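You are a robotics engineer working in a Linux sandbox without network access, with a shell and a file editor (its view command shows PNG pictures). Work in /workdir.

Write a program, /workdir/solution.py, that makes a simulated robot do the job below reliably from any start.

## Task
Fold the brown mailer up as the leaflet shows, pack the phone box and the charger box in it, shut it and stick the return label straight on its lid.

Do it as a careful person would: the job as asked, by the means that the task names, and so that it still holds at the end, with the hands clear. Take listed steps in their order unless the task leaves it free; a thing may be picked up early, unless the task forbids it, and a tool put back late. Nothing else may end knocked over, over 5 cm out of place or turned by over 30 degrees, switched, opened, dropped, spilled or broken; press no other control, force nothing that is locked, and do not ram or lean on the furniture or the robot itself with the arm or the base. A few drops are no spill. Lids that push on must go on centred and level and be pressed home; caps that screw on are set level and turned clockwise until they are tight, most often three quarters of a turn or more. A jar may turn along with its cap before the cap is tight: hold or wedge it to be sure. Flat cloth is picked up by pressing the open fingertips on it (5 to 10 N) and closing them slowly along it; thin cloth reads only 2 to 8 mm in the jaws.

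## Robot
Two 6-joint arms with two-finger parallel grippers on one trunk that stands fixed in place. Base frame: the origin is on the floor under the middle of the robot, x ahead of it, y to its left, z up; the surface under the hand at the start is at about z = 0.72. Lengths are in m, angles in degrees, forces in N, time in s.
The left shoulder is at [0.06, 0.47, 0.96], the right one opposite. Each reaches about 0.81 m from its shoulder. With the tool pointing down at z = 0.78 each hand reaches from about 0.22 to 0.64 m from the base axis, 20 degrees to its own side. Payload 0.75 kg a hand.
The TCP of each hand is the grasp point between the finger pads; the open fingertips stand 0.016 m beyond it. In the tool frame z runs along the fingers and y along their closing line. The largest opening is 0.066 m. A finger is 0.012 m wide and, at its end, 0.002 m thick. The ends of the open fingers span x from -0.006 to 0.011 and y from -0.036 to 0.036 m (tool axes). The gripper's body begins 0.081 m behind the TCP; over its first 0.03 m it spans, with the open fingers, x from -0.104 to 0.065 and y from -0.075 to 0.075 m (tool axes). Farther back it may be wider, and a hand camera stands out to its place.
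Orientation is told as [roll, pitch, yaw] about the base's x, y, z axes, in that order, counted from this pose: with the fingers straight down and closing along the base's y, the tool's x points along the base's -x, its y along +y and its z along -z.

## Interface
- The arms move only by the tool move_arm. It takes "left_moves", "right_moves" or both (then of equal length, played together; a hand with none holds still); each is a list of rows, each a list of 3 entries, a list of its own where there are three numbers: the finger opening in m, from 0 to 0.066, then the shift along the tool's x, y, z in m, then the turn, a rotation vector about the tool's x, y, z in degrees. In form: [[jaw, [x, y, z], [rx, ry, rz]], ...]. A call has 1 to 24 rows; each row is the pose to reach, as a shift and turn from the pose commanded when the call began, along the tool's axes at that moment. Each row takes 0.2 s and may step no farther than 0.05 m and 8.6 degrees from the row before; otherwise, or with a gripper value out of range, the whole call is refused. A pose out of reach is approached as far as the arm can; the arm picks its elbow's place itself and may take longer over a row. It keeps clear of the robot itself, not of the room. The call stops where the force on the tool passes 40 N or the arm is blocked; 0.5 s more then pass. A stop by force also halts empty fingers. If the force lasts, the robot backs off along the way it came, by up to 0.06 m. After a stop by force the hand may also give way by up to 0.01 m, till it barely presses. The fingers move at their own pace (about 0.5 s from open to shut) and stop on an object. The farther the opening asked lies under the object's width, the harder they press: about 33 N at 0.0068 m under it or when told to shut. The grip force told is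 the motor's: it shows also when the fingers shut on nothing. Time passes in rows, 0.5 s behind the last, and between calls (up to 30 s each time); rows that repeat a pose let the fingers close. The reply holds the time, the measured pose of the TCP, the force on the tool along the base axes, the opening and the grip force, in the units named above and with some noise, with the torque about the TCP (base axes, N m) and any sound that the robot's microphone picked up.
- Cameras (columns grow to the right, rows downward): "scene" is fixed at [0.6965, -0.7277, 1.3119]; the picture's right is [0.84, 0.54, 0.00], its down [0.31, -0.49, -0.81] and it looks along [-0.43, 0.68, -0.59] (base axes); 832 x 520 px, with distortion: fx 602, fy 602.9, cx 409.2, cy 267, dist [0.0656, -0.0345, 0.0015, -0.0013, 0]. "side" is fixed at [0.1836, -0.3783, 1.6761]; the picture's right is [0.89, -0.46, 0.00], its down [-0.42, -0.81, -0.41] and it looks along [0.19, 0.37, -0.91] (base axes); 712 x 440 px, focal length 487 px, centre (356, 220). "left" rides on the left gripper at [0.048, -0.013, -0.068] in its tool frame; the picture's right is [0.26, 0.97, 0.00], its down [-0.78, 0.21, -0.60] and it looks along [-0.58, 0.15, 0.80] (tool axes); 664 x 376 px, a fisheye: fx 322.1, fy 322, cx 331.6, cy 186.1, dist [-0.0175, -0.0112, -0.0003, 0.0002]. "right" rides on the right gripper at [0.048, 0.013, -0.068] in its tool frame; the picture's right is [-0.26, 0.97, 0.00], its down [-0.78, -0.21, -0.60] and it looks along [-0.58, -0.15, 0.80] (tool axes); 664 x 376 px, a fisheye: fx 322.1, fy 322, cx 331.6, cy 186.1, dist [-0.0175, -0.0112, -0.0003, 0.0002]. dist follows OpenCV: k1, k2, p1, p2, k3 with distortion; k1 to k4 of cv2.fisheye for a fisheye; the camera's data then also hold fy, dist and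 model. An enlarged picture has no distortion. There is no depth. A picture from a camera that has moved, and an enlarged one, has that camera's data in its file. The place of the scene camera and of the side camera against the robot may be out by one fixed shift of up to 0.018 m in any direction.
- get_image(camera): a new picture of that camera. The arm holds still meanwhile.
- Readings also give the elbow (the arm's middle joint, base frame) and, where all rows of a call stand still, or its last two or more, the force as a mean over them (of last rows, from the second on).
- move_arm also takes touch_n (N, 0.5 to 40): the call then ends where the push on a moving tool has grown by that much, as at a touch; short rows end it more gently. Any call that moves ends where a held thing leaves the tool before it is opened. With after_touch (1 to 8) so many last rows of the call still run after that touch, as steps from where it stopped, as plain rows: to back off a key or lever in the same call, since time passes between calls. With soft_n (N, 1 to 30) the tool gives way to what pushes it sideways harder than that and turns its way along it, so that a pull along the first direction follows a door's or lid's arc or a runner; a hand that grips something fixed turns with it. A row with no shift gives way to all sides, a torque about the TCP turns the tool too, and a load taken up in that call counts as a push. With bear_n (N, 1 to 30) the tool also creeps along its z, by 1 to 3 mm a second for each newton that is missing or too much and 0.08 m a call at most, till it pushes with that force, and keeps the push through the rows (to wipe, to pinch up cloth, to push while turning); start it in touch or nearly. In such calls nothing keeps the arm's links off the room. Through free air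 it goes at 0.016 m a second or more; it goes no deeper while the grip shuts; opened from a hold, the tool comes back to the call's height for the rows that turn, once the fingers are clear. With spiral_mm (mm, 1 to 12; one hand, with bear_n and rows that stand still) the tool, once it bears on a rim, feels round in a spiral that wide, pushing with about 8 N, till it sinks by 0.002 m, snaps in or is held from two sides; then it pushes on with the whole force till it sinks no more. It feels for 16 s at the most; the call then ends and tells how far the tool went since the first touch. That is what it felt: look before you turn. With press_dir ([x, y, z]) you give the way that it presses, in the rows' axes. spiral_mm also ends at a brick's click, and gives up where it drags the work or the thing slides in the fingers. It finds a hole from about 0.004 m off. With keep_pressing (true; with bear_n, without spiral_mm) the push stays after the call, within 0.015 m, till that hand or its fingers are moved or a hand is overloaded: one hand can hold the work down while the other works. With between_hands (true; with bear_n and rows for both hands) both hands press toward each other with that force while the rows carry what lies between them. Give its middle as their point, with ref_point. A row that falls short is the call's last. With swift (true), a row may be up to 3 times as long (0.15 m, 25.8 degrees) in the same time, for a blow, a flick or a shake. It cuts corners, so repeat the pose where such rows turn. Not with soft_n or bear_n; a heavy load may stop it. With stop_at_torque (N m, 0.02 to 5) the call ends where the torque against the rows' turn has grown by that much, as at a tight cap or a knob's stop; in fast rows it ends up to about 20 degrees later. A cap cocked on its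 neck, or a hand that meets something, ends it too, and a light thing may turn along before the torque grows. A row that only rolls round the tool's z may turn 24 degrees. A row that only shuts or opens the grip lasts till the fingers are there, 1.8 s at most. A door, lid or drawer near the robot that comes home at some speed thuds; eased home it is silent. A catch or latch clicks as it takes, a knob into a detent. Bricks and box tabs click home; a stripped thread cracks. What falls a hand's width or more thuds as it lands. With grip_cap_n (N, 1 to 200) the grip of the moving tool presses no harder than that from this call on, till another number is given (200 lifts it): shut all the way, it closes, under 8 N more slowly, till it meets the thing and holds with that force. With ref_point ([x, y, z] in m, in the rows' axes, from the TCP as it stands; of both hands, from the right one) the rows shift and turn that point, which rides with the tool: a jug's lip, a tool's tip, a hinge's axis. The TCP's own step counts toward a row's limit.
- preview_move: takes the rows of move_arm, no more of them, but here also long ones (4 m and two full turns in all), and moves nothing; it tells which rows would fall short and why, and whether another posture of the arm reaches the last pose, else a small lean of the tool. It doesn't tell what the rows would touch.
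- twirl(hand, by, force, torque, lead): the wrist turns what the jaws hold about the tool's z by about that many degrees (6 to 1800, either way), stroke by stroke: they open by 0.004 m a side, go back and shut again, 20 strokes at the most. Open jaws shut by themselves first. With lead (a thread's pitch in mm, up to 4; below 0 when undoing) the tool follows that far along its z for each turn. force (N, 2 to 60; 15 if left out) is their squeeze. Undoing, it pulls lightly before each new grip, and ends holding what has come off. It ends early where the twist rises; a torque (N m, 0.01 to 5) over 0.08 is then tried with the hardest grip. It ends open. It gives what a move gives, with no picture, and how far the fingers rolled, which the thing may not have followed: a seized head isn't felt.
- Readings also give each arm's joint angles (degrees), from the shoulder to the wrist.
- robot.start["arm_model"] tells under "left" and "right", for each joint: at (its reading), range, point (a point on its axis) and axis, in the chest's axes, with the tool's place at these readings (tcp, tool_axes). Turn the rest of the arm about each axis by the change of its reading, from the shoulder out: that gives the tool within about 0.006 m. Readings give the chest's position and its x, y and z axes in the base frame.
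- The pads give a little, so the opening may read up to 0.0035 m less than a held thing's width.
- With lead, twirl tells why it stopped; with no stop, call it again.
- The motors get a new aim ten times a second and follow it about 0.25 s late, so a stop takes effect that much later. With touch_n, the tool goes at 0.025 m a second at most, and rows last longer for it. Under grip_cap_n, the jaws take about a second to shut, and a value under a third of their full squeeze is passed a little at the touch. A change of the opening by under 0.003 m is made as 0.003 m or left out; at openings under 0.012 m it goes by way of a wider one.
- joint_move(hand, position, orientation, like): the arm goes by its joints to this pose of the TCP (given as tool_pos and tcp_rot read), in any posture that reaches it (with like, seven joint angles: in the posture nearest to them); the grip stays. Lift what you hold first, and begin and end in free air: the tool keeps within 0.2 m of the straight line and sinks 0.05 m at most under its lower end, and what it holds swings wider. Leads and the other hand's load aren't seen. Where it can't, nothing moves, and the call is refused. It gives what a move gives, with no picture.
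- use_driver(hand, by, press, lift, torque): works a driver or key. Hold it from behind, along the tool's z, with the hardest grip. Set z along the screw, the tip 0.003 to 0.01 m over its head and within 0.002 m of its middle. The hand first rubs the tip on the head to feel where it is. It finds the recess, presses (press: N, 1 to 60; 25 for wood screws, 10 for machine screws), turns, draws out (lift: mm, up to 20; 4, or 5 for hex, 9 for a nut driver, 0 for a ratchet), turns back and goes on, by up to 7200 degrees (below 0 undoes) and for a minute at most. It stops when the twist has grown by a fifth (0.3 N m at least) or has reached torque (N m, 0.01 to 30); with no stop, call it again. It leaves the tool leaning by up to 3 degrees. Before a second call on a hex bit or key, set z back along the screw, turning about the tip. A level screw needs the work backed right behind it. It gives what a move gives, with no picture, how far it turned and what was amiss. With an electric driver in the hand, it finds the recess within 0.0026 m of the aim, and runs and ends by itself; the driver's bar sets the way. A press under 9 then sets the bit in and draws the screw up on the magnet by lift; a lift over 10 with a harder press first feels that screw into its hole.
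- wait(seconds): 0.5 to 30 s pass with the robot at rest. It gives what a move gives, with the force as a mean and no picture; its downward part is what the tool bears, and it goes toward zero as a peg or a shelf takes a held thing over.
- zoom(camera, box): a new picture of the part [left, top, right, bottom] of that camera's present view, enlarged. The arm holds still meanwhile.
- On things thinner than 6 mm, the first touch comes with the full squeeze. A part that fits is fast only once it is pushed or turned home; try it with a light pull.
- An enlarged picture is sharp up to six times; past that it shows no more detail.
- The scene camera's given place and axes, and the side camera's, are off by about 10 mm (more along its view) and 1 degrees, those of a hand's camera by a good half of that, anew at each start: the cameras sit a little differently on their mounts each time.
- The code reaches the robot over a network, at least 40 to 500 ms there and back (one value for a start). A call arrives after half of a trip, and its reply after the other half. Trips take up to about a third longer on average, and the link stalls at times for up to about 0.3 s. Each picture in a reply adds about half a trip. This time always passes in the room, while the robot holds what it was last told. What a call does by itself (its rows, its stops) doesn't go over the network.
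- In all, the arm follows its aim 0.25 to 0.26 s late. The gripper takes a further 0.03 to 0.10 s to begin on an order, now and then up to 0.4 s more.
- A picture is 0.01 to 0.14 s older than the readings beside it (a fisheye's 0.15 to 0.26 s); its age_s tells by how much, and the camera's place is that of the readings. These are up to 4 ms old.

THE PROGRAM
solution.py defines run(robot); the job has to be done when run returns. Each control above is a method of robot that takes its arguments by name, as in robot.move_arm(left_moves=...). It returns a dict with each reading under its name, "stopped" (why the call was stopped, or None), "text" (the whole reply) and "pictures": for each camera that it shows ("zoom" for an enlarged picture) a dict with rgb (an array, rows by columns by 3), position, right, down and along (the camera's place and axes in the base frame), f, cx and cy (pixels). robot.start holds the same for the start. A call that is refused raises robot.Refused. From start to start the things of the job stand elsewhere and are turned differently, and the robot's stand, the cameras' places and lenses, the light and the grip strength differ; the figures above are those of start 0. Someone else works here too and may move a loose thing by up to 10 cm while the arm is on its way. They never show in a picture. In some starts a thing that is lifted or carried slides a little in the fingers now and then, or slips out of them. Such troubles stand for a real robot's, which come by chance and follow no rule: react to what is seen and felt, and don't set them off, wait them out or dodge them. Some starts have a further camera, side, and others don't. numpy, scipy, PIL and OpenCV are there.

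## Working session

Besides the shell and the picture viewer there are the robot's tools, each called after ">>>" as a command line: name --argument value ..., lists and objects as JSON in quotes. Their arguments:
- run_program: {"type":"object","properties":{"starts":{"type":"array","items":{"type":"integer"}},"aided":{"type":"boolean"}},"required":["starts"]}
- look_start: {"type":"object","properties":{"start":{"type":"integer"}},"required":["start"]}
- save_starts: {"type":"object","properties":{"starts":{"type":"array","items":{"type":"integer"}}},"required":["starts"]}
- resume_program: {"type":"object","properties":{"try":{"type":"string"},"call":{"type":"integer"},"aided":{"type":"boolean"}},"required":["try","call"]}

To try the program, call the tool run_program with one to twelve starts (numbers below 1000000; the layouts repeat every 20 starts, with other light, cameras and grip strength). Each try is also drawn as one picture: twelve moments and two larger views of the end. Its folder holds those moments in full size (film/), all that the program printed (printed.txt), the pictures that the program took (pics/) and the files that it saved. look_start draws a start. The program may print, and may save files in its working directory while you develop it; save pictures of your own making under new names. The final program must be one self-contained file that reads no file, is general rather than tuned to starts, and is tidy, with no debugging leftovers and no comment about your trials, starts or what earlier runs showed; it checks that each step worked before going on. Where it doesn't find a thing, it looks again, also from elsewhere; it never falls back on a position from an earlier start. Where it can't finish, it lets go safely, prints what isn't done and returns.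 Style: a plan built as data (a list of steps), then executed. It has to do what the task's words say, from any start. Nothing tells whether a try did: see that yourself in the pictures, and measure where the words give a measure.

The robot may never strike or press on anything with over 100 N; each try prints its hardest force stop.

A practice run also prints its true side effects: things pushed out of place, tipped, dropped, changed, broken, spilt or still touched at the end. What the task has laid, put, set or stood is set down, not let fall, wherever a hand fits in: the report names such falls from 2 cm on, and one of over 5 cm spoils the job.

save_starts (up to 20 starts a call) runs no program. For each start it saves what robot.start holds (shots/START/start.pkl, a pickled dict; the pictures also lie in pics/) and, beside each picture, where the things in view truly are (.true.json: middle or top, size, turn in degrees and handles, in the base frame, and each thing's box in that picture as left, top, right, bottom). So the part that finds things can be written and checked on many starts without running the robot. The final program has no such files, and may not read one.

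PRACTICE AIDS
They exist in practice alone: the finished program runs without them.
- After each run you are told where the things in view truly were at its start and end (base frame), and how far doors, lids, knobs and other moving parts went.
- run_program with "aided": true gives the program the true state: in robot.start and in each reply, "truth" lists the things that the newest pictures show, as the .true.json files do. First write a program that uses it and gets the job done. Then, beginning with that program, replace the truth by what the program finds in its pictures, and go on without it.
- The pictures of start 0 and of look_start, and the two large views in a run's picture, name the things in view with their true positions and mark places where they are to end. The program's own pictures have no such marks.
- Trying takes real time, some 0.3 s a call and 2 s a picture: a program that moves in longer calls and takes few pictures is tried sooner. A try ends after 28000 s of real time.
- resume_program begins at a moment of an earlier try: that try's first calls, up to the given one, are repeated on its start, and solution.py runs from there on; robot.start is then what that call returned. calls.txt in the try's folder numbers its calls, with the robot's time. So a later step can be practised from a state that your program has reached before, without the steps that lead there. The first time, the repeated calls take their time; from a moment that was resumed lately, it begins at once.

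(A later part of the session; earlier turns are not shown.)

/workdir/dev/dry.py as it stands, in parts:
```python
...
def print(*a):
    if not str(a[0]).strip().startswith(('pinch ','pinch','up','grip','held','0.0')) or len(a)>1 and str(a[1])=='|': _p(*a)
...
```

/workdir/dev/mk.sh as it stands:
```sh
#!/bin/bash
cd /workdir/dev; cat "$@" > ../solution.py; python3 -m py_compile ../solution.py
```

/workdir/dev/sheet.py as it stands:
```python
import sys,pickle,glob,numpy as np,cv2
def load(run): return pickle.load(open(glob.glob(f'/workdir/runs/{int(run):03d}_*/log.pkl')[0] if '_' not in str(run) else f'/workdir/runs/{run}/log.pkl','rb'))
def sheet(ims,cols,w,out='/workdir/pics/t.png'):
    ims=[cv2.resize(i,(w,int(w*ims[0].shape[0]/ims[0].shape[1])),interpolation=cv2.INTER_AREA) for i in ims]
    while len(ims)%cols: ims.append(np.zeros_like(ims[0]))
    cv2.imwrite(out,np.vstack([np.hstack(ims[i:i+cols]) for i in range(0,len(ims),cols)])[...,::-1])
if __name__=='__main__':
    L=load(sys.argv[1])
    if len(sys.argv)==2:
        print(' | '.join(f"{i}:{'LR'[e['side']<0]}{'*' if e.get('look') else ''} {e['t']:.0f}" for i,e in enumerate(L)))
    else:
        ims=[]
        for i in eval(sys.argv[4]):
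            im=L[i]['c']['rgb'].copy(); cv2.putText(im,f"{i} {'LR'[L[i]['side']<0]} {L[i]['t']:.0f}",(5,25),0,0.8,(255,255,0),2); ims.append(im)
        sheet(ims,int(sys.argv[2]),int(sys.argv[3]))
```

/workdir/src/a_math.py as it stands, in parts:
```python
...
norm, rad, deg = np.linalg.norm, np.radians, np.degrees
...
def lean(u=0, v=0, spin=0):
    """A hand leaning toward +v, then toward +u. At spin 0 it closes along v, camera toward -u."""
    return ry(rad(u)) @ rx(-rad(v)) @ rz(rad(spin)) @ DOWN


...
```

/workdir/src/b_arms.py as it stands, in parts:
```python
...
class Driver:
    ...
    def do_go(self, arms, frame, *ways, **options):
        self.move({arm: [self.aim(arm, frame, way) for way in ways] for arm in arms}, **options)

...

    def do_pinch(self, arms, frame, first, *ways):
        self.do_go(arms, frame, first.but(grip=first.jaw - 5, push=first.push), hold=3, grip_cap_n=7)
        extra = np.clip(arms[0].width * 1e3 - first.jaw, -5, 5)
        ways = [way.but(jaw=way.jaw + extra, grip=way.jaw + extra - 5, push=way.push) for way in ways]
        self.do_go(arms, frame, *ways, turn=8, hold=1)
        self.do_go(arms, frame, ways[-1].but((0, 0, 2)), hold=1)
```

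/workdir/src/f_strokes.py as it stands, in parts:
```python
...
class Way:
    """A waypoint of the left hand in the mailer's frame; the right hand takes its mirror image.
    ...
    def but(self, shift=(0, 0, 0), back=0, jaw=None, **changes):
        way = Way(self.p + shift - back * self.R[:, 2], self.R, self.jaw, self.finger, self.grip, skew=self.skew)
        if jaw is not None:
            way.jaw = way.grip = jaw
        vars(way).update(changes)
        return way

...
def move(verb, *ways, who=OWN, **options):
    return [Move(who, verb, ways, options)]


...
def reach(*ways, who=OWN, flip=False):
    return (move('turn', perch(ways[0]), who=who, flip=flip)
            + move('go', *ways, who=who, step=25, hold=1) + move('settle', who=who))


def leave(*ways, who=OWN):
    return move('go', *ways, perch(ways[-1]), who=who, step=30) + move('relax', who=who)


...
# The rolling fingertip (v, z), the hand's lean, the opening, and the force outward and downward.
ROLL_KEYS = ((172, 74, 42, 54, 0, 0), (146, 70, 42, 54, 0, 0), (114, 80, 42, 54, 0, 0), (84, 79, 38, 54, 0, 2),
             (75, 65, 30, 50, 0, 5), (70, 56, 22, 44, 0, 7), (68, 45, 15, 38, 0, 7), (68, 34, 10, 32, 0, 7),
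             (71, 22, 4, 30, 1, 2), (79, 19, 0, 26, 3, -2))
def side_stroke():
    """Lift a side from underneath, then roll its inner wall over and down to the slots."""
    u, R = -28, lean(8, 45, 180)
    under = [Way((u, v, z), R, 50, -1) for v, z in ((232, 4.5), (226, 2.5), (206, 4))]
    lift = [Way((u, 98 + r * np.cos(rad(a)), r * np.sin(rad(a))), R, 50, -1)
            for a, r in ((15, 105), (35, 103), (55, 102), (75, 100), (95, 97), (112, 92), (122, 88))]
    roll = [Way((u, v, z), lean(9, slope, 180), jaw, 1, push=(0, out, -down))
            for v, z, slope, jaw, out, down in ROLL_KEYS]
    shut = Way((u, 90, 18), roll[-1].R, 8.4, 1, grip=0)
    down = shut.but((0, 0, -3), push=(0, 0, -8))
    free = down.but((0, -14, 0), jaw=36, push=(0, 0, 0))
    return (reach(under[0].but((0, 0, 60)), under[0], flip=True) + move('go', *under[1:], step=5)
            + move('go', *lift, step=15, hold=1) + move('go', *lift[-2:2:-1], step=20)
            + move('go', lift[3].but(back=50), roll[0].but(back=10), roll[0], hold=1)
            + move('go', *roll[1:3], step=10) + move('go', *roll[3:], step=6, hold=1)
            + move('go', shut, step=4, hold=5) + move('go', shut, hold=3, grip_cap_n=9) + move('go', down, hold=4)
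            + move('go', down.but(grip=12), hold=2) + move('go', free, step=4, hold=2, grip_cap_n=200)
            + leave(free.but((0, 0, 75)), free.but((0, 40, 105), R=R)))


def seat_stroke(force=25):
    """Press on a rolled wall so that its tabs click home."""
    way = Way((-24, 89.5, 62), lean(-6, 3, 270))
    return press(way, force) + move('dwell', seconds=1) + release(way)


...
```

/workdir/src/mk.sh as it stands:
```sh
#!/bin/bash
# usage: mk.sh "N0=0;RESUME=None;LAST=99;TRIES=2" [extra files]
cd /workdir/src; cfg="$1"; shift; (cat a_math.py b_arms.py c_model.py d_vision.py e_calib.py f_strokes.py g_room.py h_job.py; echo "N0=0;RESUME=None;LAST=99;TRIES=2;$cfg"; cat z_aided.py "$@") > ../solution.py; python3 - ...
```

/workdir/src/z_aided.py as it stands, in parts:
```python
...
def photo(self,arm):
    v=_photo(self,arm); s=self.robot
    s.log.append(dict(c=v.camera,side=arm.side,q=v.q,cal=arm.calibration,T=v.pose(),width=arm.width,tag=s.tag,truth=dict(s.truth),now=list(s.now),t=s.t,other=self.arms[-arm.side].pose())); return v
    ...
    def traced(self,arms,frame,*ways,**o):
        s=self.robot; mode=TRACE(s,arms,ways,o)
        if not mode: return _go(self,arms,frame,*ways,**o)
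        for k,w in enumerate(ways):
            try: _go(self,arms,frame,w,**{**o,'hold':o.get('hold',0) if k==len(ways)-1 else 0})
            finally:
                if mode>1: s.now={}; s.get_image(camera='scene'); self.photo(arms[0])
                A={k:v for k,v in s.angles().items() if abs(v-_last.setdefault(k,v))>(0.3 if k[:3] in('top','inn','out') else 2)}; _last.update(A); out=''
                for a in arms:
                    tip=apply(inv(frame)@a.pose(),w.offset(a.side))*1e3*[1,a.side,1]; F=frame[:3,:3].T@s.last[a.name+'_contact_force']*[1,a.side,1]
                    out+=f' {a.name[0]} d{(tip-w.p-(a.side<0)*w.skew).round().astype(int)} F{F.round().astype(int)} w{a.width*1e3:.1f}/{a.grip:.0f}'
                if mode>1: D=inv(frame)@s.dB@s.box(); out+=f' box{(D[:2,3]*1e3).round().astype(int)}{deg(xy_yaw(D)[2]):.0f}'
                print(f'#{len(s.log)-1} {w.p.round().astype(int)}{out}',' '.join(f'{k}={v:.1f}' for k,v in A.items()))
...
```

>>> resume_program --try "064_start4" --call 424 --aided true

```text
start 4: the program ran to its end; ended at 958 s after 44 calls; force stops 0; side effects: none; picture: runs/067_start4/film.png
truly, at the start (base frame, m): brown mailer middle [0.294, 0.004, 0.721], turned -84.0 degrees; phone box middle [0.471, 0.245, 0.729], turned 47.0 degrees; brown mailer inside top [0.298, 0.004, 0.723], turned -84.0 degrees; charger box middle [0.588, 0.176, 0.729], turned 5.0 degrees; return label middle [0.452, -0.274, 0.795], turned -110.0 degrees; brown mailer right outer wall middle [0.307, -0.124, 0.721], turned to -0.0 degrees (shut 90.0, open 0.0); brown mailer right wall top middle [0.31, -0.157, 0.721], turned to 0.0 degrees (shut 90.0, open 0.0); brown mailer right back ear middle [0.39, -0.107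, 0.721], turned to 0.0 degrees (shut 90.0, open 0.0); brown mailer right inner wall middle [0.314, -0.189, 0.721], turned to 0.0 degrees (shut 90.0, open 0.0); brown mailer right front ear middle [0.222, -0.124, 0.721], turned to -0.0 degrees (shut 90.0, open 0.0); brown mailer left back ear middle [0.367, 0.131, 0.721], turned to 0.0 degrees (shut 90.0, open 0.0); brown mailer left lid wing middle [0.454, 0.129, 0.721], turned to 0.0 degrees (shut 90.0, open 0.0); brown mailer back wall middle [0.38, 0.012, 0.721], turned to -0.0 degrees (shut 90.0, open 0.0); brown mailer right lid wing middle [0.476, -0.088, 0.721], turned to 0.0 degrees (shut 90.0, open 0.0); brown mailer left inner wall middle [0.275, 0.196, 0.721], turned to 0.0 degrees (shut 90.0, open 0.0); brown mailer left wall top middle [0.278, 0.164, 0.721], turned to 0.0 degrees (shut 90.0, open 0.0)
truly, at the end (base frame, m): brown mailer middle [0.314, 0.117, 0.721], turned -92.0 degrees; phone box middle [0.473, 0.244, 0.729], turned 49.0 degrees; brown mailer inside top [0.318, 0.117, 0.723], turned -92.0 degrees; charger box middle [0.588, 0.176, 0.729], turned 5.0 degrees; return label middle [0.452, -0.274, 0.795], turned -110.0 degrees; brown mailer left lid wing middle [0.389, 0.223, 0.835], turned to -0.9 degrees (shut 90.0, open 0.0); brown mailer left wall top middle [0.318, 0.252, 0.771], turned to 40.3 degrees (shut 90.0, open 0.0); brown mailer left inner wall middle [0.318, 0.226, 0.786], turned to 65.4 degrees (shut 90.0, open 0.0); brown mailer left outer wall middle [0.318, 0.234, 0.744], turned to 50.7 degrees (shut 90.0, open 0.0); brown mailer left back ear middle [0.353, 0.214, 0.752], turned to 82.4 degrees (shut 90.0, open 0.0); brown mailer left front ear middle [0.282, 0.213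, 0.752], turned to 88.8 degrees (shut 90.0, open 0.0); brown mailer right inner wall middle [0.309, -0.076, 0.728], turned to 12.5 degrees (shut 90.0, open 0.0); brown mailer right lid wing middle [0.382, 0.006, 0.835], turned to -0.6 degrees (shut 90.0, open 0.0); brown mailer right wall top middle [0.31, -0.044, 0.722], turned to 0.4 degrees (shut 90.0, open 0.0); brown mailer tuck flap middle [0.395, 0.114, 0.915], turned to -0.0 degrees (shut 90.0, open 0.0); brown mailer lid middle [0.385, 0.115, 0.835], turned to -0.4 degrees (shut 90.0, open 0.0)
truly, parts that move: brown mailer right outer wall turns from 90 (shut) to 0 (open) degrees: -0 at the start, -0 to 0.4 on the way, 0.2 at the end; brown mailer right wall top turns from 90 (shut) to 0 (open) degrees: 0 at the start, 0 to 0.5 on the way, 0.4 at the end; brown mailer right back ear turns from 90 (shut) to 0 (open) degrees: 0 at the start, 0 to 89.8 on the way, 89.7 at the end; brown mailer right inner wall turns from 90 (shut) to 0 (open) degrees: 0 at the start, 0 to 12.5 on the way, 12.5 at the end; brown mailer right front ear turns from 90 (shut) to 0 (open) degrees: -0 at the start, -0 to 90.1 on the way, 90 at the end; brown mailer left back ear turns from 90 (shut) to 0 (open) degrees: 0 at the start, 0 to 96.3 on the way, 82.4 at the end; brown mailer left lid wing turns from 90 (shut) to 0 (open) degrees: 0 at the start, -0.9 to 0 on the way, -0.9 at the end; brown mailer back wall turns from 90 (shut) to 0 (open) degrees: -0 at the start, -0 to 84.9 on the way, 83 at the end
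7 roll the left side over @425
  plan 14 opt0 [0.321 0.118] -2 tow=None gap 38 margin 6 lee 7
   ! 905 right hand out of reach: row 6 (row 6: the arm would meet the robot's body; short by 0.008 m and 1.0 degrees)
#0 [-28  90  18] l d[2 0 2] F[ 1  0 14] w8.2/33 box[0 2]-1 
#1 [-28  90  18] l d[3 0 2] F[ 1 -1  8] w8.6/10 box[0 2]-1 innerL=112.4 topL=67.6
#2 [-28  90  15] l d[ 2  1 -1] F[ 1 -3 10] w8.8/8 box[0 2]-1 innerL=111.2 topL=68.8
#3 [-28  90  15] l d[ 0  1 -3] F[ 0 -2  1] w13.1/0 box[0 2]-1 innerL=110.8 topL=67.3
#4 [-28  76  15] l d[-1  1 -3] F[-1  0  1] w36.5/0 box[0 2]-1 innerL=102.0 topL=63.8 outerL=89.0
  954s outerL=51 topL=40 innerL=65 | moved [-3. -3.] -0.0
  TROUBLE the inner wall has not stayed down [('roll_side', 1274)]
  957s  | moved [-0.  0.] -0.0
FAILED roll the left side over
real 49
```

```bash
cd /workdir/src; python3 - <<'E'
s=open('f_strokes.py').read()
s=s.replace("(75, 65, 30, 50, 0, 5), (70, 56, 22, 44, 0, 7), (68, 45, 15, 38, 0, 7)","(75, 65, 30, 50, 0, 5), (72, 56, 22, 44, 0, 13), (68, 45, 15, 38, 0, 9)")
s=s.replace("""move('go', *roll[1:3], step=10) + move('go', *roll[3:], step=6, hold=1)
            + move('go', shut, step=4, hold=5) + move('go', shut, hold=3, grip_cap_n=9) + move('go', down, hold=4)""","""move('go', *roll[1:3], step=10) + move('go', *roll[3:6], step=6, hold=1) + move('dwell', seconds=15)
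            + move('go', roll[5]) + move('go', *roll[6:], step=6, hold=1)
            + move('go', shut, step=4, hold=3) + move('go', down, hold=3, grip_cap_n=9)""")
open('f_strokes.py','w').write(s)
s=open('z_aided.py').read()
s=s.replace("if mode>1: s.now={}; s.get_image(camera='scene'); self.photo(arms[0])","if mode>1: s.now={}; self.photo(arms[0])\n                if mode>2: s.get_image(camera='scene'); self.photo(self.arms[-arms[0].side])")
s=s.replace("(0.3 if k[:3] in('top','inn','out') else 2)","(0.3 if k[:3] in('top','inn','out') else 0.6)")
open('z_aided.py','w').write(s)
E
./mk.sh "N0=424;RESUME=('064',7);LAST=8;TRIES=1;TRACE=lambda s,arms,ways,o:3*(len(ways)==1 and ways[0].p[0]==-28 and ways[0].p[2]<60)"
```

```text
(no output)
```

>>> resume_program --try "064_start4" --call 424 --aided true

```text
start 4: the program ran to its end; ended at 975 s after 51 calls; force stops 0; side effects: none; picture: runs/068_start4/film.png
truly, at the start (base frame, m): brown mailer middle [0.294, 0.004, 0.721], turned -84.0 degrees; phone box middle [0.471, 0.245, 0.729], turned 47.0 degrees; brown mailer inside top [0.298, 0.004, 0.723], turned -84.0 degrees; charger box middle [0.588, 0.176, 0.729], turned 5.0 degrees; return label middle [0.452, -0.274, 0.795], turned -110.0 degrees; brown mailer right outer wall middle [0.307, -0.124, 0.721], turned to -0.0 degrees (shut 90.0, open 0.0); brown mailer right wall top middle [0.31, -0.157, 0.721], turned to 0.0 degrees (shut 90.0, open 0.0); brown mailer right back ear middle [0.39, -0.107, 0.721], turned to 0.0 degrees (shut 90.0, open 0.0); brown mailer right inner wall middle [0.314, -0.189, 0.721], turned to 0.0 degrees (shut 90.0, open 0.0); brown mailer right front ear middle [0.222, -0.124, 0.721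], turned to -0.0 degrees (shut 90.0, open 0.0); brown mailer left back ear middle [0.367, 0.131, 0.721], turned to 0.0 degrees (shut 90.0, open 0.0); brown mailer left lid wing middle [0.454, 0.129, 0.721], turned to 0.0 degrees (shut 90.0, open 0.0); brown mailer back wall middle [0.38, 0.012, 0.721], turned to -0.0 degrees (shut 90.0, open 0.0); brown mailer right lid wing middle [0.476, -0.088, 0.721], turned to 0.0 degrees (shut 90.0, open 0.0); brown mailer left inner wall middle [0.275, 0.196, 0.721], turned to 0.0 degrees (shut 90.0, open 0.0); brown mailer left wall top middle [0.278, 0.164, 0.721], turned to 0.0 degrees (shut 90.0, open 0.0)
truly, at the end (base frame, m): brown mailer middle [0.316, 0.117, 0.721], turned -92.0 degrees; phone box middle [0.473, 0.244, 0.729], turned 49.0 degrees; brown mailer inside top [0.32, 0.117, 0.723], turned -92.0 degrees; charger box middle [0.588, 0.176, 0.729], turned 5.0 degrees; return label middle [0.452, -0.274, 0.795], turned -110.0 degrees; brown mailer left lid wing middle [0.39, 0.224, 0.835], turned to -0.9 degrees (shut 90.0, open 0.0); brown mailer left wall top middle [0.319, 0.252, 0.771], turned to 43.9 degrees (shut 90.0, open 0.0); brown mailer left inner wall middle [0.318, 0.225, 0.785], turned to 64.0 degrees (shut 90.0, open 0.0); brown mailer left outer wall middle [0.319, 0.234, 0.744], turned to 50.7 degrees (shut 90.0, open 0.0); brown mailer left back ear middle [0.354, 0.214, 0.753], turned to 82.4 degrees (shut 90.0, open 0.0); brown mailer left front ear middle [0.283, 0.213, 0.752], turned to 89.2 degrees (shut 90.0, open 0.0); brown mailer right inner wall middle [0.31, -0.075, 0.728], turned to 12.5 degrees (shut 90.0, open 0.0); brown mailer right lid wing middle [0.384, 0.006, 0.835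], turned to -0.6 degrees (shut 90.0, open 0.0); brown mailer right wall top middle [0.311, -0.044, 0.722], turned to 0.4 degrees (shut 90.0, open 0.0); brown mailer tuck flap middle [0.397, 0.115, 0.915], turned to -0.0 degrees (shut 90.0, open 0.0); brown mailer lid middle [0.387, 0.115, 0.835], turned to -0.3 degrees (shut 90.0, open 0.0)
truly, parts that move: brown mailer right outer wall turns from 90 (shut) to 0 (open) degrees: -0 at the start, -0 to 0.2 on the way, 0.1 at the end; brown mailer right wall top turns from 90 (shut) to 0 (open) degrees: 0 at the start, 0 to 0.5 on the way, 0.4 at the end; brown mailer right back ear turns from 90 (shut) to 0 (open) degrees: 0 at the start, 0 to 89.8 on the way, 89.7 at the end; brown mailer right inner wall turns from 90 (shut) to 0 (open) degrees: 0 at the start, 0 to 12.5 on the way, 12.5 at the end; brown mailer right front ear turns from 90 (shut) to 0 (open) degrees: -0 at the start, -0 to 90.1 on the way, 90 at the end; brown mailer left back ear turns from 90 (shut) to 0 (open) degrees: 0 at the start, 0 to 96.2 on the way, 82.4 at the end; brown mailer left lid wing turns from 90 (shut) to 0 (open) degrees: 0 at the start, -0.9 to 0 on the way, -0.9 at the end; brown mailer back wall turns from 90 (shut) to 0 (open) degrees: -0 at the start, -0 to 84.9 on the way, 82.7 at the end
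7 roll the left side over @425
  plan 14 opt0 [0.321 0.118] -2 tow=None gap 38 margin 6 lee 7
   ! 904 right hand out of reach: row 6 (row 6: the arm would meet the robot's body; short by 0.008 m and 1.0 degrees)
#1 [-28  72  56] l d[ -2   8 -10] F[0 0 4] w44.5/1 box[0 0]-0 
#3 [-28  90  18] l d[2 0 2] F[ 2 -2 11] w8.2/33 box[0 1]-1 innerL=111.1 topL=68.9 outerL=90.0
#5 [-28  90  15] l d[2 0 1] F[ 1 -3 12] w8.8/10 box[0 1]-1 innerL=108.1 topL=72.1
#7 [-28  90  15] l d[ 0  2 -2] F[ 1 -2  1] w12.0/1 box[0 1]-1 innerL=110.0 topL=70.1
#9 [-28  76  15] l d[ 0  2 -2] F[-1  0  0] w36.0/0 box[0 1]-1 innerL=102.8 topL=64.2 outerL=89.1
  970s back=83 outerL=51 topL=44 innerL=64 | moved [-1. -3.] -1.0
  TROUBLE the inner wall has not stayed down [('roll_side', 1275)]
  974s  | moved [-0.  0.] -0.0
FAILED roll the left side over
real 60
```

```bash
cd /workdir; python3 dev/sheet.py 68; python3 - <<'E'
import sys; sys.path.insert(0,'dev')
from sheet import *
L=load(68)
for e in L:
    t=e['truth']; print(e['side'],round(e['t']),{k:t[k]['now'] for k in('outerL','topL','innerL','front','back','front_earL','back_earL') if k in e['now']})
ims=[L[i]['c']['rgb'] for i in (0,1,2,3,6,7)]
sheet(ims,2,664)
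E
```

```text
0:L 940 | 1:R 940 | 2:L 945 | 3:R 945 | 4:L 948 | 5:R 948 | 6:L 951 | 7:R 951 | 8:L 954 | 9:R 954 | 10:L* 970 | 11:R* 970 | 12:L 970 | 13:R 970 | 14:L* 974 | 15:R* 974
1 940 {'outerL': 87.9, 'topL': 74.2, 'innerL': 74.7, 'front': 84.0, 'back': 82.8, 'front_earL': 89.2, 'back_earL': 89.1}
-1 940 {'outerL': 87.9, 'topL': 74.2, 'innerL': 74.7, 'front': 84.0, 'back': 82.8, 'front_earL': 89.2, 'back_earL': 89.1}
1 945 {'outerL': 90.0, 'topL': 68.9, 'innerL': 111.1, 'front': 83.9, 'back': 82.7, 'front_earL': 89.6, 'back_earL': 89.6}
-1 945 {'outerL': 90.0, 'topL': 68.9, 'innerL': 111.1, 'front': 83.9, 'back': 82.7, 'front_earL': 89.6, 'back_earL': 89.6}
1 948 {'outerL': 89.9, 'topL': 71.6, 'innerL': 108.5, 'front': 83.9, 'back': 82.7, 'front_earL': 89.5, 'back_earL': 89.5}
-1 948 {'outerL': 89.9, 'topL': 72.1, 'innerL': 108.1, 'front': 83.9, 'back': 82.7, 'front_earL': 89.5, 'back_earL': 89.5}
1 951 {'outerL': 89.9, 'topL': 70.1, 'innerL': 110.0, 'front': 83.9, 'back': 82.8, 'front_earL': 89.5, 'back_earL': 89.5}
-1 951 {'outerL': 89.9, 'topL': 70.1, 'innerL': 110.0, 'front': 83.9, 'back': 82.8, 'front_earL': 89.5, 'back_earL': 89.5}
1 954 {'outerL': 89.8, 'topL': 69.4, 'innerL': 109.3, 'front': 83.9, 'back': 82.8, 'front_earL': 89.5, 'back_earL': 89.5}
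-1 954 {'outerL': 89.1, 'topL': 64.2, 'innerL': 102.8, 'front': 83.9, 'back': 82.8, 'front_earL': 89.4, 'back_earL': 89.3}
1 970 {'outerL': 50.7, 'topL': 43.9, 'innerL': 64.0, 'front_earL': 89.2, 'back_earL': 82.4}
-1 970 {'outerL': 50.7, 'topL': 43.9, 'innerL': 64.0, 'front_earL': 89.2, 'back_earL': 82.4}
1 970 {'outerL': 50.7, 'topL': 43.9, 'innerL': 64.0, 'front_earL': 89.2, 'back_earL': 82.4}
-1 970 {'outerL': 50.7, 'topL': 43.9, 'innerL': 64.0, 'front_earL': 89.2, 'back_earL': 82.4}
1 974 {'outerL': 50.7, 'topL': 43.9, 'innerL': 64.0, 'front_earL': 89.2, 'back_earL': 82.4}
-1 974 {'outerL': 50.7, 'topL': 43.9, 'innerL': 64.0, 'front_earL': 89.2, 'back_earL': 82.4}
```

View /workdir/pics/t.png

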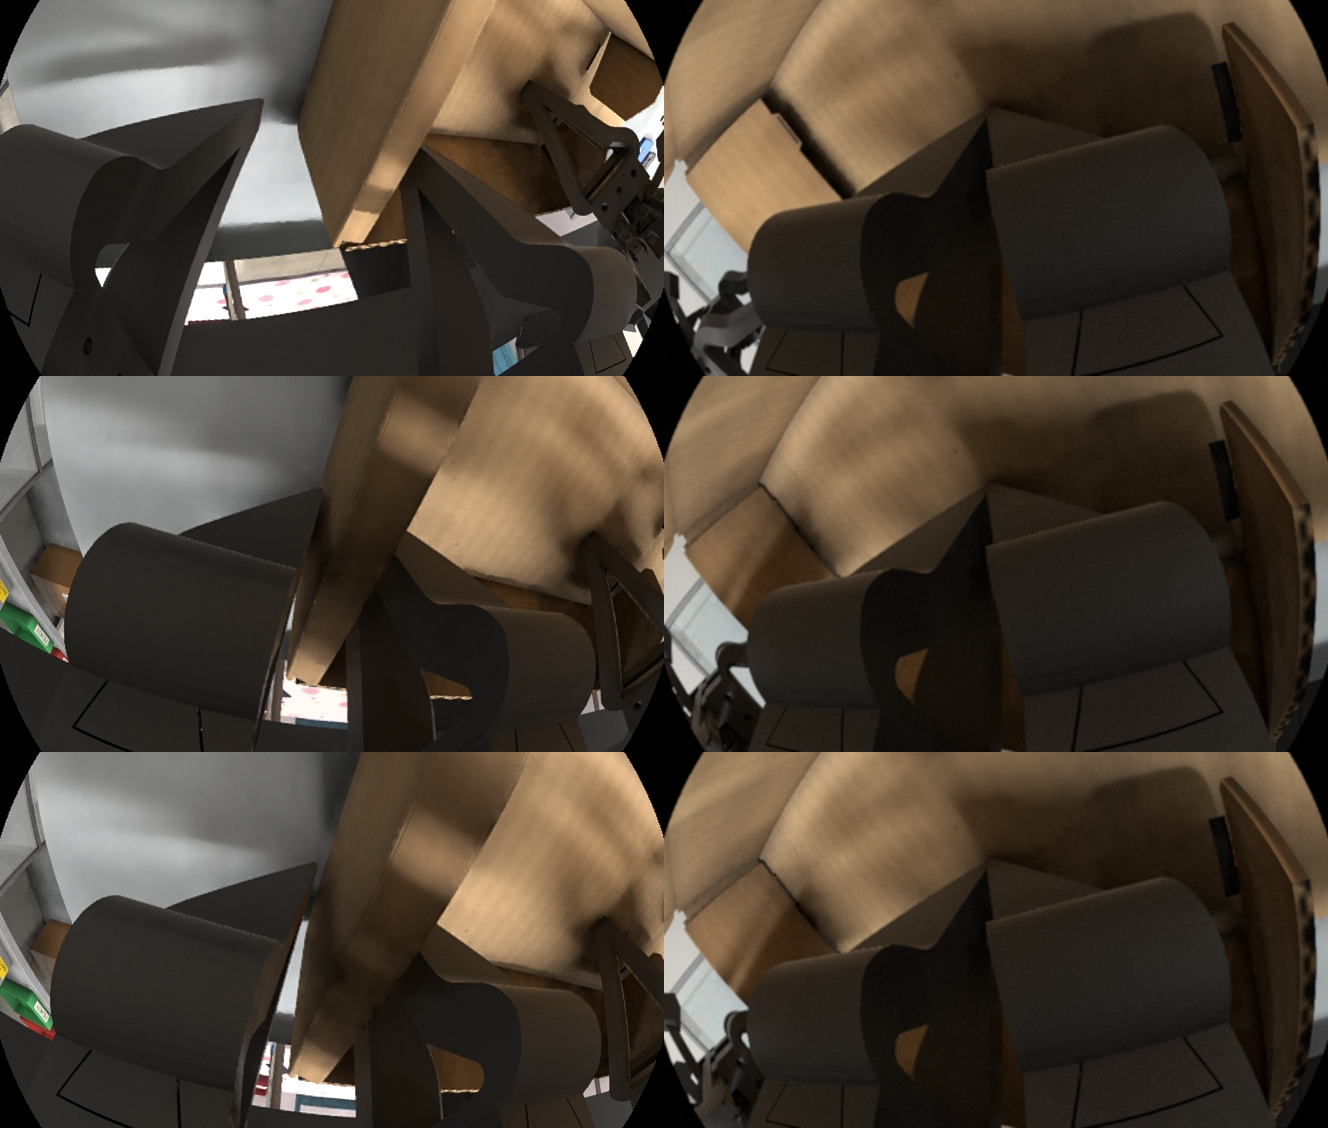

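```bash
cd /workdir/src; python3 - <<'E'
s=open('f_strokes.py').read()
s=s.replace("(72, 56, 22, 44, 0, 13), (68, 45, 15, 38, 0, 9), (68, 34, 10, 32, 0, 7)","(68, 56, 22, 44, 0, 7), (64, 46, 15, 38, -1, 7), (67, 34, 10, 32, 0, 7)")
s=s.replace("""*roll[3:6], step=6, hold=1) + move('dwell', seconds=15)
            + move('go', roll[5]) + move('go', *roll[6:], step=6, hold=1)""","""*roll[3:7], step=6, hold=1) + move('dwell', seconds=20)
            + move('go', roll[6]) + move('go', *roll[7:], step=6, hold=1)""")
open('f_strokes.py','w').write(s)
s=open('z_aided.py').read()
s=s.replace("abs(v-_last.setdefault(k,v))","abs(v-_last.setdefault(k,0 if k[:3] in('top','inn','out') else v))")
open('z_aided.py','w').write(s)
E
./mk.sh "N0=424;RESUME=('064',7);LAST=8;TRIES=1;TRACE=lambda s,arms,ways,o:2*(len(ways)==1 and ways[0].p[0]==-28 and ways[0].p[2]<60)"
```

```text
(no output)
```

>>> resume_program --try "064_start4" --call 424 --aided true

```text
start 4: the program ran to its end; ended at 1114 s after 110 calls; force stops 0; side effects: none; picture: runs/069_start4/film.png
truly, at the start (base frame, m): brown mailer middle [0.294, 0.004, 0.721], turned -84.0 degrees; phone box middle [0.471, 0.245, 0.729], turned 47.0 degrees; brown mailer inside top [0.298, 0.004, 0.723], turned -84.0 degrees; charger box middle [0.588, 0.176, 0.729], turned 5.0 degrees; return label middle [0.452, -0.274, 0.795], turned -110.0 degrees; brown mailer right outer wall middle [0.307, -0.124, 0.721], turned to -0.0 degrees (shut 90.0, open 0.0); brown mailer right wall top middle [0.31, -0.157, 0.721], turned to 0.0 degrees (shut 90.0, open 0.0); brown mailer right back ear middle [0.39, -0.107, 0.721], turned to 0.0 degrees (shut 90.0, open 0.0); brown mailer right inner wall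 middle [0.314, -0.189, 0.721], turned to 0.0 degrees (shut 90.0, open 0.0); brown mailer right front ear middle [0.222, -0.124, 0.721], turned to -0.0 degrees (shut 90.0, open 0.0); brown mailer left back ear middle [0.367, 0.131, 0.721], turned to 0.0 degrees (shut 90.0, open 0.0); brown mailer left lid wing middle [0.454, 0.129, 0.721], turned to 0.0 degrees (shut 90.0, open 0.0); brown mailer back wall middle [0.38, 0.012, 0.721], turned to -0.0 degrees (shut 90.0, open 0.0); brown mailer right lid wing middle [0.476, -0.088, 0.721], turned to 0.0 degrees (shut 90.0, open 0.0); brown mailer left inner wall middle [0.275, 0.196, 0.721], turned to 0.0 degrees (shut 90.0, open 0.0); brown mailer left wall top middle [0.278, 0.164, 0.721], turned to 0.0 degrees (shut 90.0, open 0.0)
truly, at the end (base frame, m): brown mailer middle [0.351, 0.013, 0.721], turned -96.0 degrees; phone box middle [0.473, 0.244, 0.729], turned 49.0 degrees; brown mailer inside top [0.355, 0.013, 0.723], turned -96.0 degrees; charger box middle [0.588, 0.176, 0.729], turned 5.0 degrees; return label middle [0.452, -0.274, 0.795], turned -110.0 degrees; brown mailer right lid wing middle [0.399, -0.101, 0.836], turned to -0.5 degrees (shut 90.0, open 0.0); brown mailer left lid wing middle [0.422, 0.115, 0.836], turned to -0.9 degrees (shut 90.0, open 0.0); brown mailer right wall top middle [0.337, -0.12, 0.771], turned to 58.3 degrees (shut 90.0, open 0.0); brown mailer right inner wall middle [0.34, -0.093, 0.786], turned to 45.7 degrees (shut 90.0, open 0.0); brown mailer left wall top middle [0.36, 0.108, 0.781], turned to 86.3 degrees (shut 90.0, open 0.0); brown mailer right outer wall middle [0.339, -0.103, 0.745], turned to 50.7 degrees (shut 90.0, open 0.0); brown mailer left outer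 wall middle [0.361, 0.111, 0.751], turned to 89.5 degrees (shut 90.0, open 0.0); brown mailer right front ear middle [0.308, -0.078, 0.75], turned to 88.7 degrees (shut 90.0, open 0.0); brown mailer left inner wall middle [0.36, 0.104, 0.752], turned to 93.0 degrees (shut 90.0, open 0.0); brown mailer right back ear middle [0.373, -0.085, 0.75], turned to 88.7 degrees (shut 90.0, open 0.0); brown mailer left back ear middle [0.392, 0.105, 0.75], turned to 89.5 degrees (shut 90.0, open 0.0)
truly, parts that move: brown mailer right outer wall turns from 90 (shut) to 0 (open) degrees: -0 at the start, -0 to 90.4 on the way, 50.7 at the end; brown mailer right wall top turns from 90 (shut) to 0 (open) degrees: 0 at the start, 0 to 98.4 on the way, 58.3 at the end; brown mailer right back ear turns from 90 (shut) to 0 (open) degrees: 0 at the start, 0 to 89.9 on the way, 88.7 at the end; brown mailer right inner wall turns from 90 (shut) to 0 (open) degrees: 0 at the start, 0 to 81.5 on the way, 45.7 at the end; brown mailer right front ear turns from 90 (shut) to 0 (open) degrees: -0 at the start, -0 to 90.1 on the way, 88.7 at the end; brown mailer left back ear turns from 90 (shut) to 0 (open) degrees: 0 at the start, 0 to 96.6 on the way, 89.5 at the end; brown mailer left lid wing turns from 90 (shut) to 0 (open) degrees: 0 at the start, -1 to 0 on the way, -0.9 at the end; brown mailer back wall turns from 90 (shut) to 0 (open) degrees: -0 at the start, -0 to 88.5 on the way, 88.5 at the end
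7 roll the left side over @425
  plan 14 opt0 [0.321 0.118] -2 tow=None gap 38 margin 6 lee 7
   ! 905 right hand out of reach: row 6 (row 6: the arm would meet the robot's body; short by 0.008 m and 1.0 degrees)
#0 [-28  64  46] l d[-2  1 -5] F[-1  1  2] w38.2/0 box[0 0]-0 topR=0.5 innerR=12.5 innerL=54.3 topL=79.4 outerL=87.2
#1 [-28  90  18] l d[2 0 2] F[ 0  0 12] w8.2/33 box[0 1]-1 outerR=0.6 innerL=111.0 topL=69.0 outerL=90.0
   ! 952 heard: click, click
#2 [-28  90  15] l d[2 0 0] F[ 1 -3 10] w9.0/9 box[0 1]-1 back=86.5 innerL=100.0 topL=80.3 front=86.6
#3 [-28  90  15] l d[-2  2 -4] F[ 0 -2  0] w13.1/1 box[0 1]-1 back=87.3 innerL=100.7 topL=79.6 front=87.4
#4 [-28  76  15] l d[-3  4 -4] F[-2  1  0] w36.2/0 box[0 1]-1 innerL=100.1 topL=79.1 outerL=89.6
  972s front=88 back_earL=90 outerL=90 topL=79 innerL=100 | moved [-2. -3.] -1.0
  992s topL=87 innerL=92 | moved [-0.  0.] -0.0
8 roll the right side over @472
  plan 35 opt0 [0.355 0.   ] -8 tow=0 gap 42 margin 7 lee 13
  1023s  | moved [-3. 16.] 1.0
  plan 7 opt0 [0.352 0.013] -7 tow=None gap 38 margin 12 lee 13
#11 [-28  64  46] r d[ 1  3 -5] F[0 1 3] w38.2/0 box[0 0]0 outerR=89.3 topR=98.4 innerR=32.0 back=88.4 innerL=92.9 topL=86.3 front=88.1
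#12 [-28  90  18] r d[ 3 -3  6] F[ 2 -2  6] w17.9/33 box[ 0 -1]0 topR=84.1 innerR=81.4
#13 [-28  90  15] r d[ 4 -3  6] F[ 0 -3 16] w19.2/10 box[ 0 -1]0 outerR=88.9 topR=84.8 innerR=81.1
#14 [-28  90  15] r d[ 3 -3  6] F[-2  1  7] w19.0/10 box[ 0 -1]0 innerR=81.5
#15 [-28  76  15] r d[ 3 -1  2] F[0 0 2] w36.2/0 box[ 0 -1]0 outerR=88.5 topR=83.4 innerR=76.8
  1110s back=88 outerR=51 topR=58 innerR=46 | moved [ 1. -2.] 0.0
  TROUBLE the inner wall has not stayed down [('roll_side', 1275)]
  1114s  | moved [0. 0.] -0.0
FAILED roll the right side over
real 159
```

```bash
cd /workdir/src; python3 - <<'E'
s=open('f_strokes.py').read()
a=s.index("ROLL_KEYS = "); b=s.index("def seat_stroke")
s=s[:a]+'''ROLL_KEYS = {'over': ((172, 64, 42, 54, 0, 0), (145, 60, 42, 54, 0, 0), (117, 73, 42, 54, 0, 0), (89, 74, 38, 54, 0, 2)),
             'crease': ((81, 66, 30, 50, 0, 6), (80, 56, 22, 44, 0, 9)),
             'down': ((73, 54, 20, 42, 0, 4), (67, 46, 15, 38, 0, 4), (67, 34, 10, 32, 0, 5), (71, 23, 3, 30, 1, 2),
                      (80, 21, -2, 26, 3, -4))}


def side_stroke():
    """Lift a side from underneath, roll its inner wall over, and squeeze and draw it into the slots."""
    u, R = -28, lean(8, 45, 180)
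    under = [Way((u, v, z), R, 50, -1) for v, z in ((232, 4.5), (226, 2.5), (206, 4))]
    lift = [Way((u, 98 + r * np.cos(rad(a)), r * np.sin(rad(a))), R, 50, -1)
            for a, r in ((15, 105), (35, 103), (55, 102), (75, 100), (95, 97), (112, 92), (122, 88))]
    over, crease, down = ([Way((u, v, z), lean(9, slope, 180), jaw, 1, push=(0, out, -force))
                           for v, z, slope, jaw, out, force in keys] for keys in ROLL_KEYS.values())

    def squeeze(slope, z, force, grip=0):
        return Way((u, 90, z), lean(9, slope, 180), 8.4, 1, grip=grip, push=(0, 0, -force))

    free = Way((u, 78, 19), lean(9, 0, 180), 36, 1)
    return (reach(under[0].but((0, 0, 60)), under[0], flip=True) + move('go', *under[1:], step=5)
            + move('go', *lift, step=15, hold=1) + move('go', *lift[-2:2:-1], step=20)
            + move('go', lift[3].but(back=50), over[0].but(back=10), over[0], hold=1) + move('go', *over[1:], step=10)
            + move('go', *crease, step=5, hold=1) + move('dwell', seconds=8) + move('go', crease[-1])
            + move('go', *down, step=6, hold=1) + move('go', squeeze(1, 23, -4), step=4, hold=3)
            + move('rock', squeeze(-2, 24, -2, 24), squeeze(-2, 25, -3), squeeze(7, 25, -3), squeeze(1, 24, -2), width=9.6)
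            + move('go', squeeze(-2, 18, 9), hold=3, grip_cap_n=10) + move('go', squeeze(-2, 18, 9, 12), hold=2)
            + move('go', free, step=4, hold=2, grip_cap_n=200)
            + leave(free.but((0, 0, 75)), free.but((0, 40, 100), R=R)))


'''+s[b:]
open('f_strokes.py','w').write(s)
s=open('b_arms.py').read()
s=s.replace('''    def do_pinch(''','''    def do_rock(self, arms, frame, *ways, width):
        """Work a wall between the fingers until it is no thicker than width."""
        for _ in range(3):
            if arms[0].width * 1e3 > width:
                for way in ways:
                    self.do_go(arms, frame, way, turn=3, hold=2)

    def do_pinch(''')
open('b_arms.py','w').write(s)
E
./mk.sh "N0=424;RESUME=('064',7);LAST=8;TRIES=1;TRACE=lambda s,arms,ways,o:2*(len(ways)==1 and ways[0].p[0]==-28 and ways[0].p[2]<60)"
```

```text
(no output)
```

>>> resume_program --try "064_start4" --call 424 --aided true

```text
start 4: the program ran to its end; ended at 1109 s after 117 calls; force stops 0; side effects: none; picture: runs/070_start4/film.png
truly, at the start (base frame, m): brown mailer middle [0.294, 0.004, 0.721], turned -84.0 degrees; phone box middle [0.471, 0.245, 0.729], turned 47.0 degrees; brown mailer inside top [0.298, 0.004, 0.723], turned -84.0 degrees; charger box middle [0.588, 0.176, 0.729], turned 5.0 degrees; return label middle [0.452, -0.274, 0.795], turned -110.0 degrees; brown mailer right outer wall middle [0.307, -0.124, 0.721], turned to -0.0 degrees (shut 90.0, open 0.0); brown mailer right wall top middle [0.31, -0.157, 0.721], turned to 0.0 degrees (shut 90.0, open 0.0); brown mailer right back ear middle [0.39, -0.107, 0.721], turned to 0.0 degrees (shut 90.0, open 0.0); brown mailer right inner wall middle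 [0.314, -0.189, 0.721], turned to 0.0 degrees (shut 90.0, open 0.0); brown mailer right front ear middle [0.222, -0.124, 0.721], turned to -0.0 degrees (shut 90.0, open 0.0); brown mailer left back ear middle [0.367, 0.131, 0.721], turned to 0.0 degrees (shut 90.0, open 0.0); brown mailer left lid wing middle [0.454, 0.129, 0.721], turned to 0.0 degrees (shut 90.0, open 0.0); brown mailer back wall middle [0.38, 0.012, 0.721], turned to -0.0 degrees (shut 90.0, open 0.0); brown mailer right lid wing middle [0.476, -0.088, 0.721], turned to 0.0 degrees (shut 90.0, open 0.0); brown mailer left inner wall middle [0.275, 0.196, 0.721], turned to 0.0 degrees (shut 90.0, open 0.0); brown mailer left wall top middle [0.278, 0.164, 0.721], turned to 0.0 degrees (shut 90.0, open 0.0)
truly, at the end (base frame, m): brown mailer middle [0.351, 0.013, 0.722], turned -96.0 degrees; phone box middle [0.473, 0.244, 0.729], turned 49.0 degrees; brown mailer inside top [0.354, 0.013, 0.723], turned -96.0 degrees; charger box middle [0.588, 0.176, 0.729], turned 5.0 degrees; return label middle [0.452, -0.274, 0.795], turned -110.0 degrees; brown mailer right lid wing middle [0.398, -0.101, 0.836], turned to -0.5 degrees (shut 90.0, open 0.0); brown mailer left lid wing middle [0.419, 0.116, 0.836], turned to -1.0 degrees (shut 90.0, open 0.0); brown mailer right wall top middle [0.341, -0.082, 0.78], turned to 95.0 degrees (shut 90.0, open 0.0); brown mailer left wall top middle [0.36, 0.108, 0.781], turned to 86.3 degrees (shut 90.0, open 0.0); brown mailer right outer wall middle [0.341, -0.085, 0.751], turned to 89.6 degrees (shut 90.0, open 0.0); brown mailer left outer wall middle [0.36, 0.111, 0.751], turned to 89.5 degrees (shut 90.0, open 0.0); brown mailer right inner wall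 middle [0.341, -0.078, 0.751], turned to 85.4 degrees (shut 90.0, open 0.0); brown mailer right front ear middle [0.309, -0.078, 0.75], turned to 89.5 degrees (shut 90.0, open 0.0); brown mailer right back ear middle [0.373, -0.085, 0.75], turned to 89.5 degrees (shut 90.0, open 0.0); brown mailer left inner wall middle [0.36, 0.104, 0.752], turned to 93.0 degrees (shut 90.0, open 0.0); brown mailer left back ear middle [0.392, 0.105, 0.75], turned to 89.5 degrees (shut 90.0, open 0.0)
truly, parts that move: brown mailer right outer wall turns from 90 (shut) to 0 (open) degrees: -0 at the start, -0 to 90.4 on the way, 89.6 at the end; brown mailer right wall top turns from 90 (shut) to 0 (open) degrees: 0 at the start, 0 to 99.8 on the way, 95 at the end; brown mailer right back ear turns from 90 (shut) to 0 (open) degrees: 0 at the start, 0 to 90.2 on the way, 89.5 at the end; brown mailer right inner wall turns from 90 (shut) to 0 (open) degrees: 0 at the start, 0 to 107.1 on the way, 85.4 at the end; brown mailer right front ear turns from 90 (shut) to 0 (open) degrees: -0 at the start, -0 to 90.1 on the way, 89.5 at the end; brown mailer left back ear turns from 90 (shut) to 0 (open) degrees: 0 at the start, 0 to 96.2 on the way, 89.5 at the end; brown mailer left lid wing turns from 90 (shut) to 0 (open) degrees: 0 at the start, -1.1 to 0 on the way, -1 at the end; brown mailer back wall turns from 90 (shut) to 0 (open) degrees: -0 at the start, -0 to 89.3 on the way, 89.3 at the end
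7 roll the left side over @425
  plan 18 opt0 [0.321 0.118] -2 tow=None gap 38 margin 6 lee 6
   ! 904 right hand out of reach: row 6 (row 6: the arm would meet the robot's body; short by 0.008 m and 1.0 degrees)
#0 [-28  80  56] l d[ 1  3 -4] F[ 1 -1  4] w44.2/2 box[-1  0]0 topR=0.5 innerR=12.5 innerL=57.6 topL=88.1 outerL=88.3
#1 [-28  90  23] l d[2 0 2] F[ 4 -2 -1] w8.2/33 box[0 2]-1 outerR=0.6 innerL=113.5 topL=66.4 outerL=90.1
   ! 940 heard: click, click
#2 [-28  90  18] l d[ 3  1 -1] F[-1  1 12] w9.0/10 box[0 2]-1 back=87.3 innerL=100.0 topL=80.4 front=87.3
#3 [-28  90  18] l d[ 3  1 -1] F[0 0 0] w11.8/0 box[0 2]-1 innerL=99.3 topL=79.9 outerL=89.6
#4 [-28  78  19] l d[1 0 0] F[ 3 -2 -3] w36.0/0 box[0 2]-1 
  960s front=88 back_earL=90 outerL=90 topL=80 innerL=99 | moved [-2. -3.] -1.0
  981s topL=87 innerL=92 | moved [ 0. -0.] 0.0
8 roll the right side over @472
  plan 35 opt0 [0.355 0.   ] -8 tow=0 gap 42 margin 7 lee 13
  1013s  | moved [-3. 16.] 1.0
  plan 7 opt0 [0.353 0.013] -7 tow=None gap 38 margin 13 lee 12
#11 [-28  80  56] r d[ 3  3 -2] F[-1  1  8] w44.2/2 box[0 1]0 outerR=90.4 topR=99.8 innerR=31.4 back=88.4 innerL=92.7 topL=86.6 front=88.1
#12 [-28  90  23] r d[3 1 6] F[ 2 -1  2] w8.3/33 box[0 0]0 outerR=89.9 topR=73.1 innerR=107.1
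   ! 1067 heard: click, click
#13 [-28  90  18] r d[4 1 2] F[-2  3 11] w9.0/9 box[0 0]0 outerR=90.3 topR=80.3 innerR=100.0 front=89.0
#14 [-28  90  18] r d[ 3  3 -6] F[ 1 -2  3] w13.1/1 box[0 0]0 outerR=89.6 topR=82.6 innerR=97.8
#15 [-28  78  19] r d[3 2 1] F[ 3 -6 -2] w35.8/0 box[0 0]0 innerR=96.5
  1088s back=89 outerR=90 topR=83 innerR=96 | moved [ 0. -1.] 0.0
  1108s topR=95 innerR=85 | moved [ 0. -1.] -0.0
DONE @ 541 {'brown mailer': ([0.351, 0.013, 0.722], -96.0, 0), 'phone box': ([0.473, 0.244, 0.729], 49.0, 0), 'charger box': ([0.588, 0.176, 0.729], 5.0, 0), 'return label': ([0.452, -0.274, 0.795], -110.0, 0)}
real 144
```

```bash
cd /workdir/src; sed -i "s/ + move('dwell', seconds=8) + move('go', crease\[-1\])/ + move('dwell', seconds=10)/" f_strokes.py; ./mk.sh "RESUME=('070',9);LAST=99;TRIES=1"; tail -3 ../runs/070_start4/calls.txt
```

```text
539 1108.0 s joint_move
540 1108.2 s get_image
541 1108.6 s get_image
```

>>> resume_program --try "070_start4" --call 541 --aided true

```text
start 4: the program ran to its end; ended at 1352 s after 129 calls; force stops 0; side effects: none; picture: runs/071_start4/film.png
truly, at the start (base frame, m): brown mailer middle [0.294, 0.004, 0.721], turned -84.0 degrees; phone box middle [0.471, 0.245, 0.729], turned 47.0 degrees; brown mailer inside top [0.298, 0.004, 0.723], turned -84.0 degrees; charger box middle [0.588, 0.176, 0.729], turned 5.0 degrees; return label middle [0.452, -0.274, 0.795], turned -110.0 degrees; brown mailer right outer wall middle [0.307, -0.124, 0.721], turned to -0.0 degrees (shut 90.0, open 0.0); brown mailer right wall top middle [0.31, -0.157, 0.721], turned to 0.0 degrees (shut 90.0, open 0.0); brown mailer right back ear middle [0.39, -0.107, 0.721], turned to 0.0 degrees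 (shut 90.0, open 0.0); brown mailer right inner wall middle [0.314, -0.189, 0.721], turned to 0.0 degrees (shut 90.0, open 0.0); brown mailer right front ear middle [0.222, -0.124, 0.721], turned to -0.0 degrees (shut 90.0, open 0.0); brown mailer left back ear middle [0.367, 0.131, 0.721], turned to 0.0 degrees (shut 90.0, open 0.0); brown mailer left lid wing middle [0.454, 0.129, 0.721], turned to 0.0 degrees (shut 90.0, open 0.0); brown mailer back wall middle [0.38, 0.012, 0.721], turned to -0.0 degrees (shut 90.0, open 0.0); brown mailer right lid wing middle [0.476, -0.088, 0.721], turned to 0.0 degrees (shut 90.0, open 0.0); brown mailer left inner wall middle [0.275, 0.196, 0.721], turned to 0.0 degrees (shut 90.0, open 0.0); brown mailer left wall top middle [0.278, 0.164, 0.721], turned to 0.0 degrees (shut 90.0, open 0.0)
truly, at the end (base frame, m): brown mailer middle [0.326, 0.02, 0.721], turned -85.0 degrees; phone box middle [0.337, 0.022, 0.732], turned -85.0 degrees; brown mailer inside top [0.33, 0.02, 0.723], turned -85.0 degrees; charger box middle [0.32, 0.022, 0.75], turned -84.0 degrees; return label middle [0.452, -0.274, 0.795], turned -110.0 degrees; brown mailer right wall top middle [0.334, -0.075, 0.78], turned to 94.2 degrees (shut 90.0, open 0.0); brown mailer left wall top middle [0.318, 0.115, 0.781], turned to 86.0 degrees (shut 90.0, open 0.0); brown mailer right lid wing middle [0.33, -0.068, 0.785], turned to 88.1 degrees (shut 90.0, open 0.0); brown mailer left lid wing middle [0.315, 0.107, 0.785], turned to 88.2 degrees (shut 90.0, open 0.0); brown mailer right outer wall middle [0.334, -0.079, 0.751], turned to 89.6 degrees (shut 90.0, open 0.0); brown mailer left outer wall middle [0.318, 0.118, 0.751], turned to 89.5 degrees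 (shut 90.0, open 0.0); brown mailer left inner wall middle [0.318, 0.111, 0.752], turned to 93.3 degrees (shut 90.0, open 0.0); label feeder middle [0.493, -0.289, 0.757], turned -110.0 degrees; brown mailer right inner wall middle [0.334, -0.072, 0.751], turned to 85.5 degrees (shut 90.0, open 0.0); brown mailer right front ear middle [0.302, -0.078, 0.75], turned to 89.5 degrees (shut 90.0, open 0.0); brown mailer left front ear middle [0.286, 0.112, 0.75], turned to 89.5 degrees (shut 90.0, open 0.0)
truly, parts that move: brown mailer right outer wall turns from 90 (shut) to 0 (open) degrees: -0 at the start, -0 to 90.4 on the way, 89.6 at the end; brown mailer right wall top turns from 90 (shut) to 0 (open) degrees: 0 at the start, 0 to 99.8 on the way, 94.2 at the end; brown mailer right back ear turns from 90 (shut) to 0 (open) degrees: 0 at the start, 0 to 90.2 on the way, 89.5 at the end; brown mailer right inner wall turns from 90 (shut) to 0 (open) degrees: 0 at the start, 0 to 107.1 on the way, 85.5 at the end; brown mailer right front ear turns from 90 (shut) to 0 (open) degrees: -0 at the start, -0 to 90.1 on the way, 89.5 at the end; brown mailer left back ear turns from 90 (shut) to 0 (open) degrees: 0 at the start, 0 to 96.2 on the way, 89.5 at the end; brown mailer left lid wing turns from 90 (shut) to 0 (open) degrees: 0 at the start, -1.1 to 95 on the way, 88.2 at the end; brown mailer back wall turns from 90 (shut) to 0 (open) degrees: -0 at the start, -0 to 91.3 on the way, 90.4 at the end
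9 pack the phone box @542
  plan 4 opt0 [0.353 0.011] -7 tow=None gap 85 margin 23 lee 8
grasp 0 0 58
  1150s  | moved [-3.  3.] -0.0
10 pack the charger box @566
  plan 3 opt0 [0.35  0.014] -7 tow=None gap 99 margin 20 lee 8
grasp 4 8 40
  1197s  | moved [4. 1.] -1.0
11 fold the lid's wings in @595
  plan 3 opt0 [0.354 0.015] -8 tow=None gap 99 margin 23 lee 8
  1252s lid=59 wingL=88 wingR=88 | moved [-28.  -1.] 13.0
12 crease the tuck flap @623
  plan 19 opt0 [0.326 0.017] 5 tow=None gap 85 margin 2 lee 14
  1309s lid=45 tuck=60 | moved [2. 1.] -1.0
13 tuck the flap in @647
  1351s lid=64 tuck=103 | moved [ 0. -0.] -0.0
FAILED tuck the flap in
real 161
```

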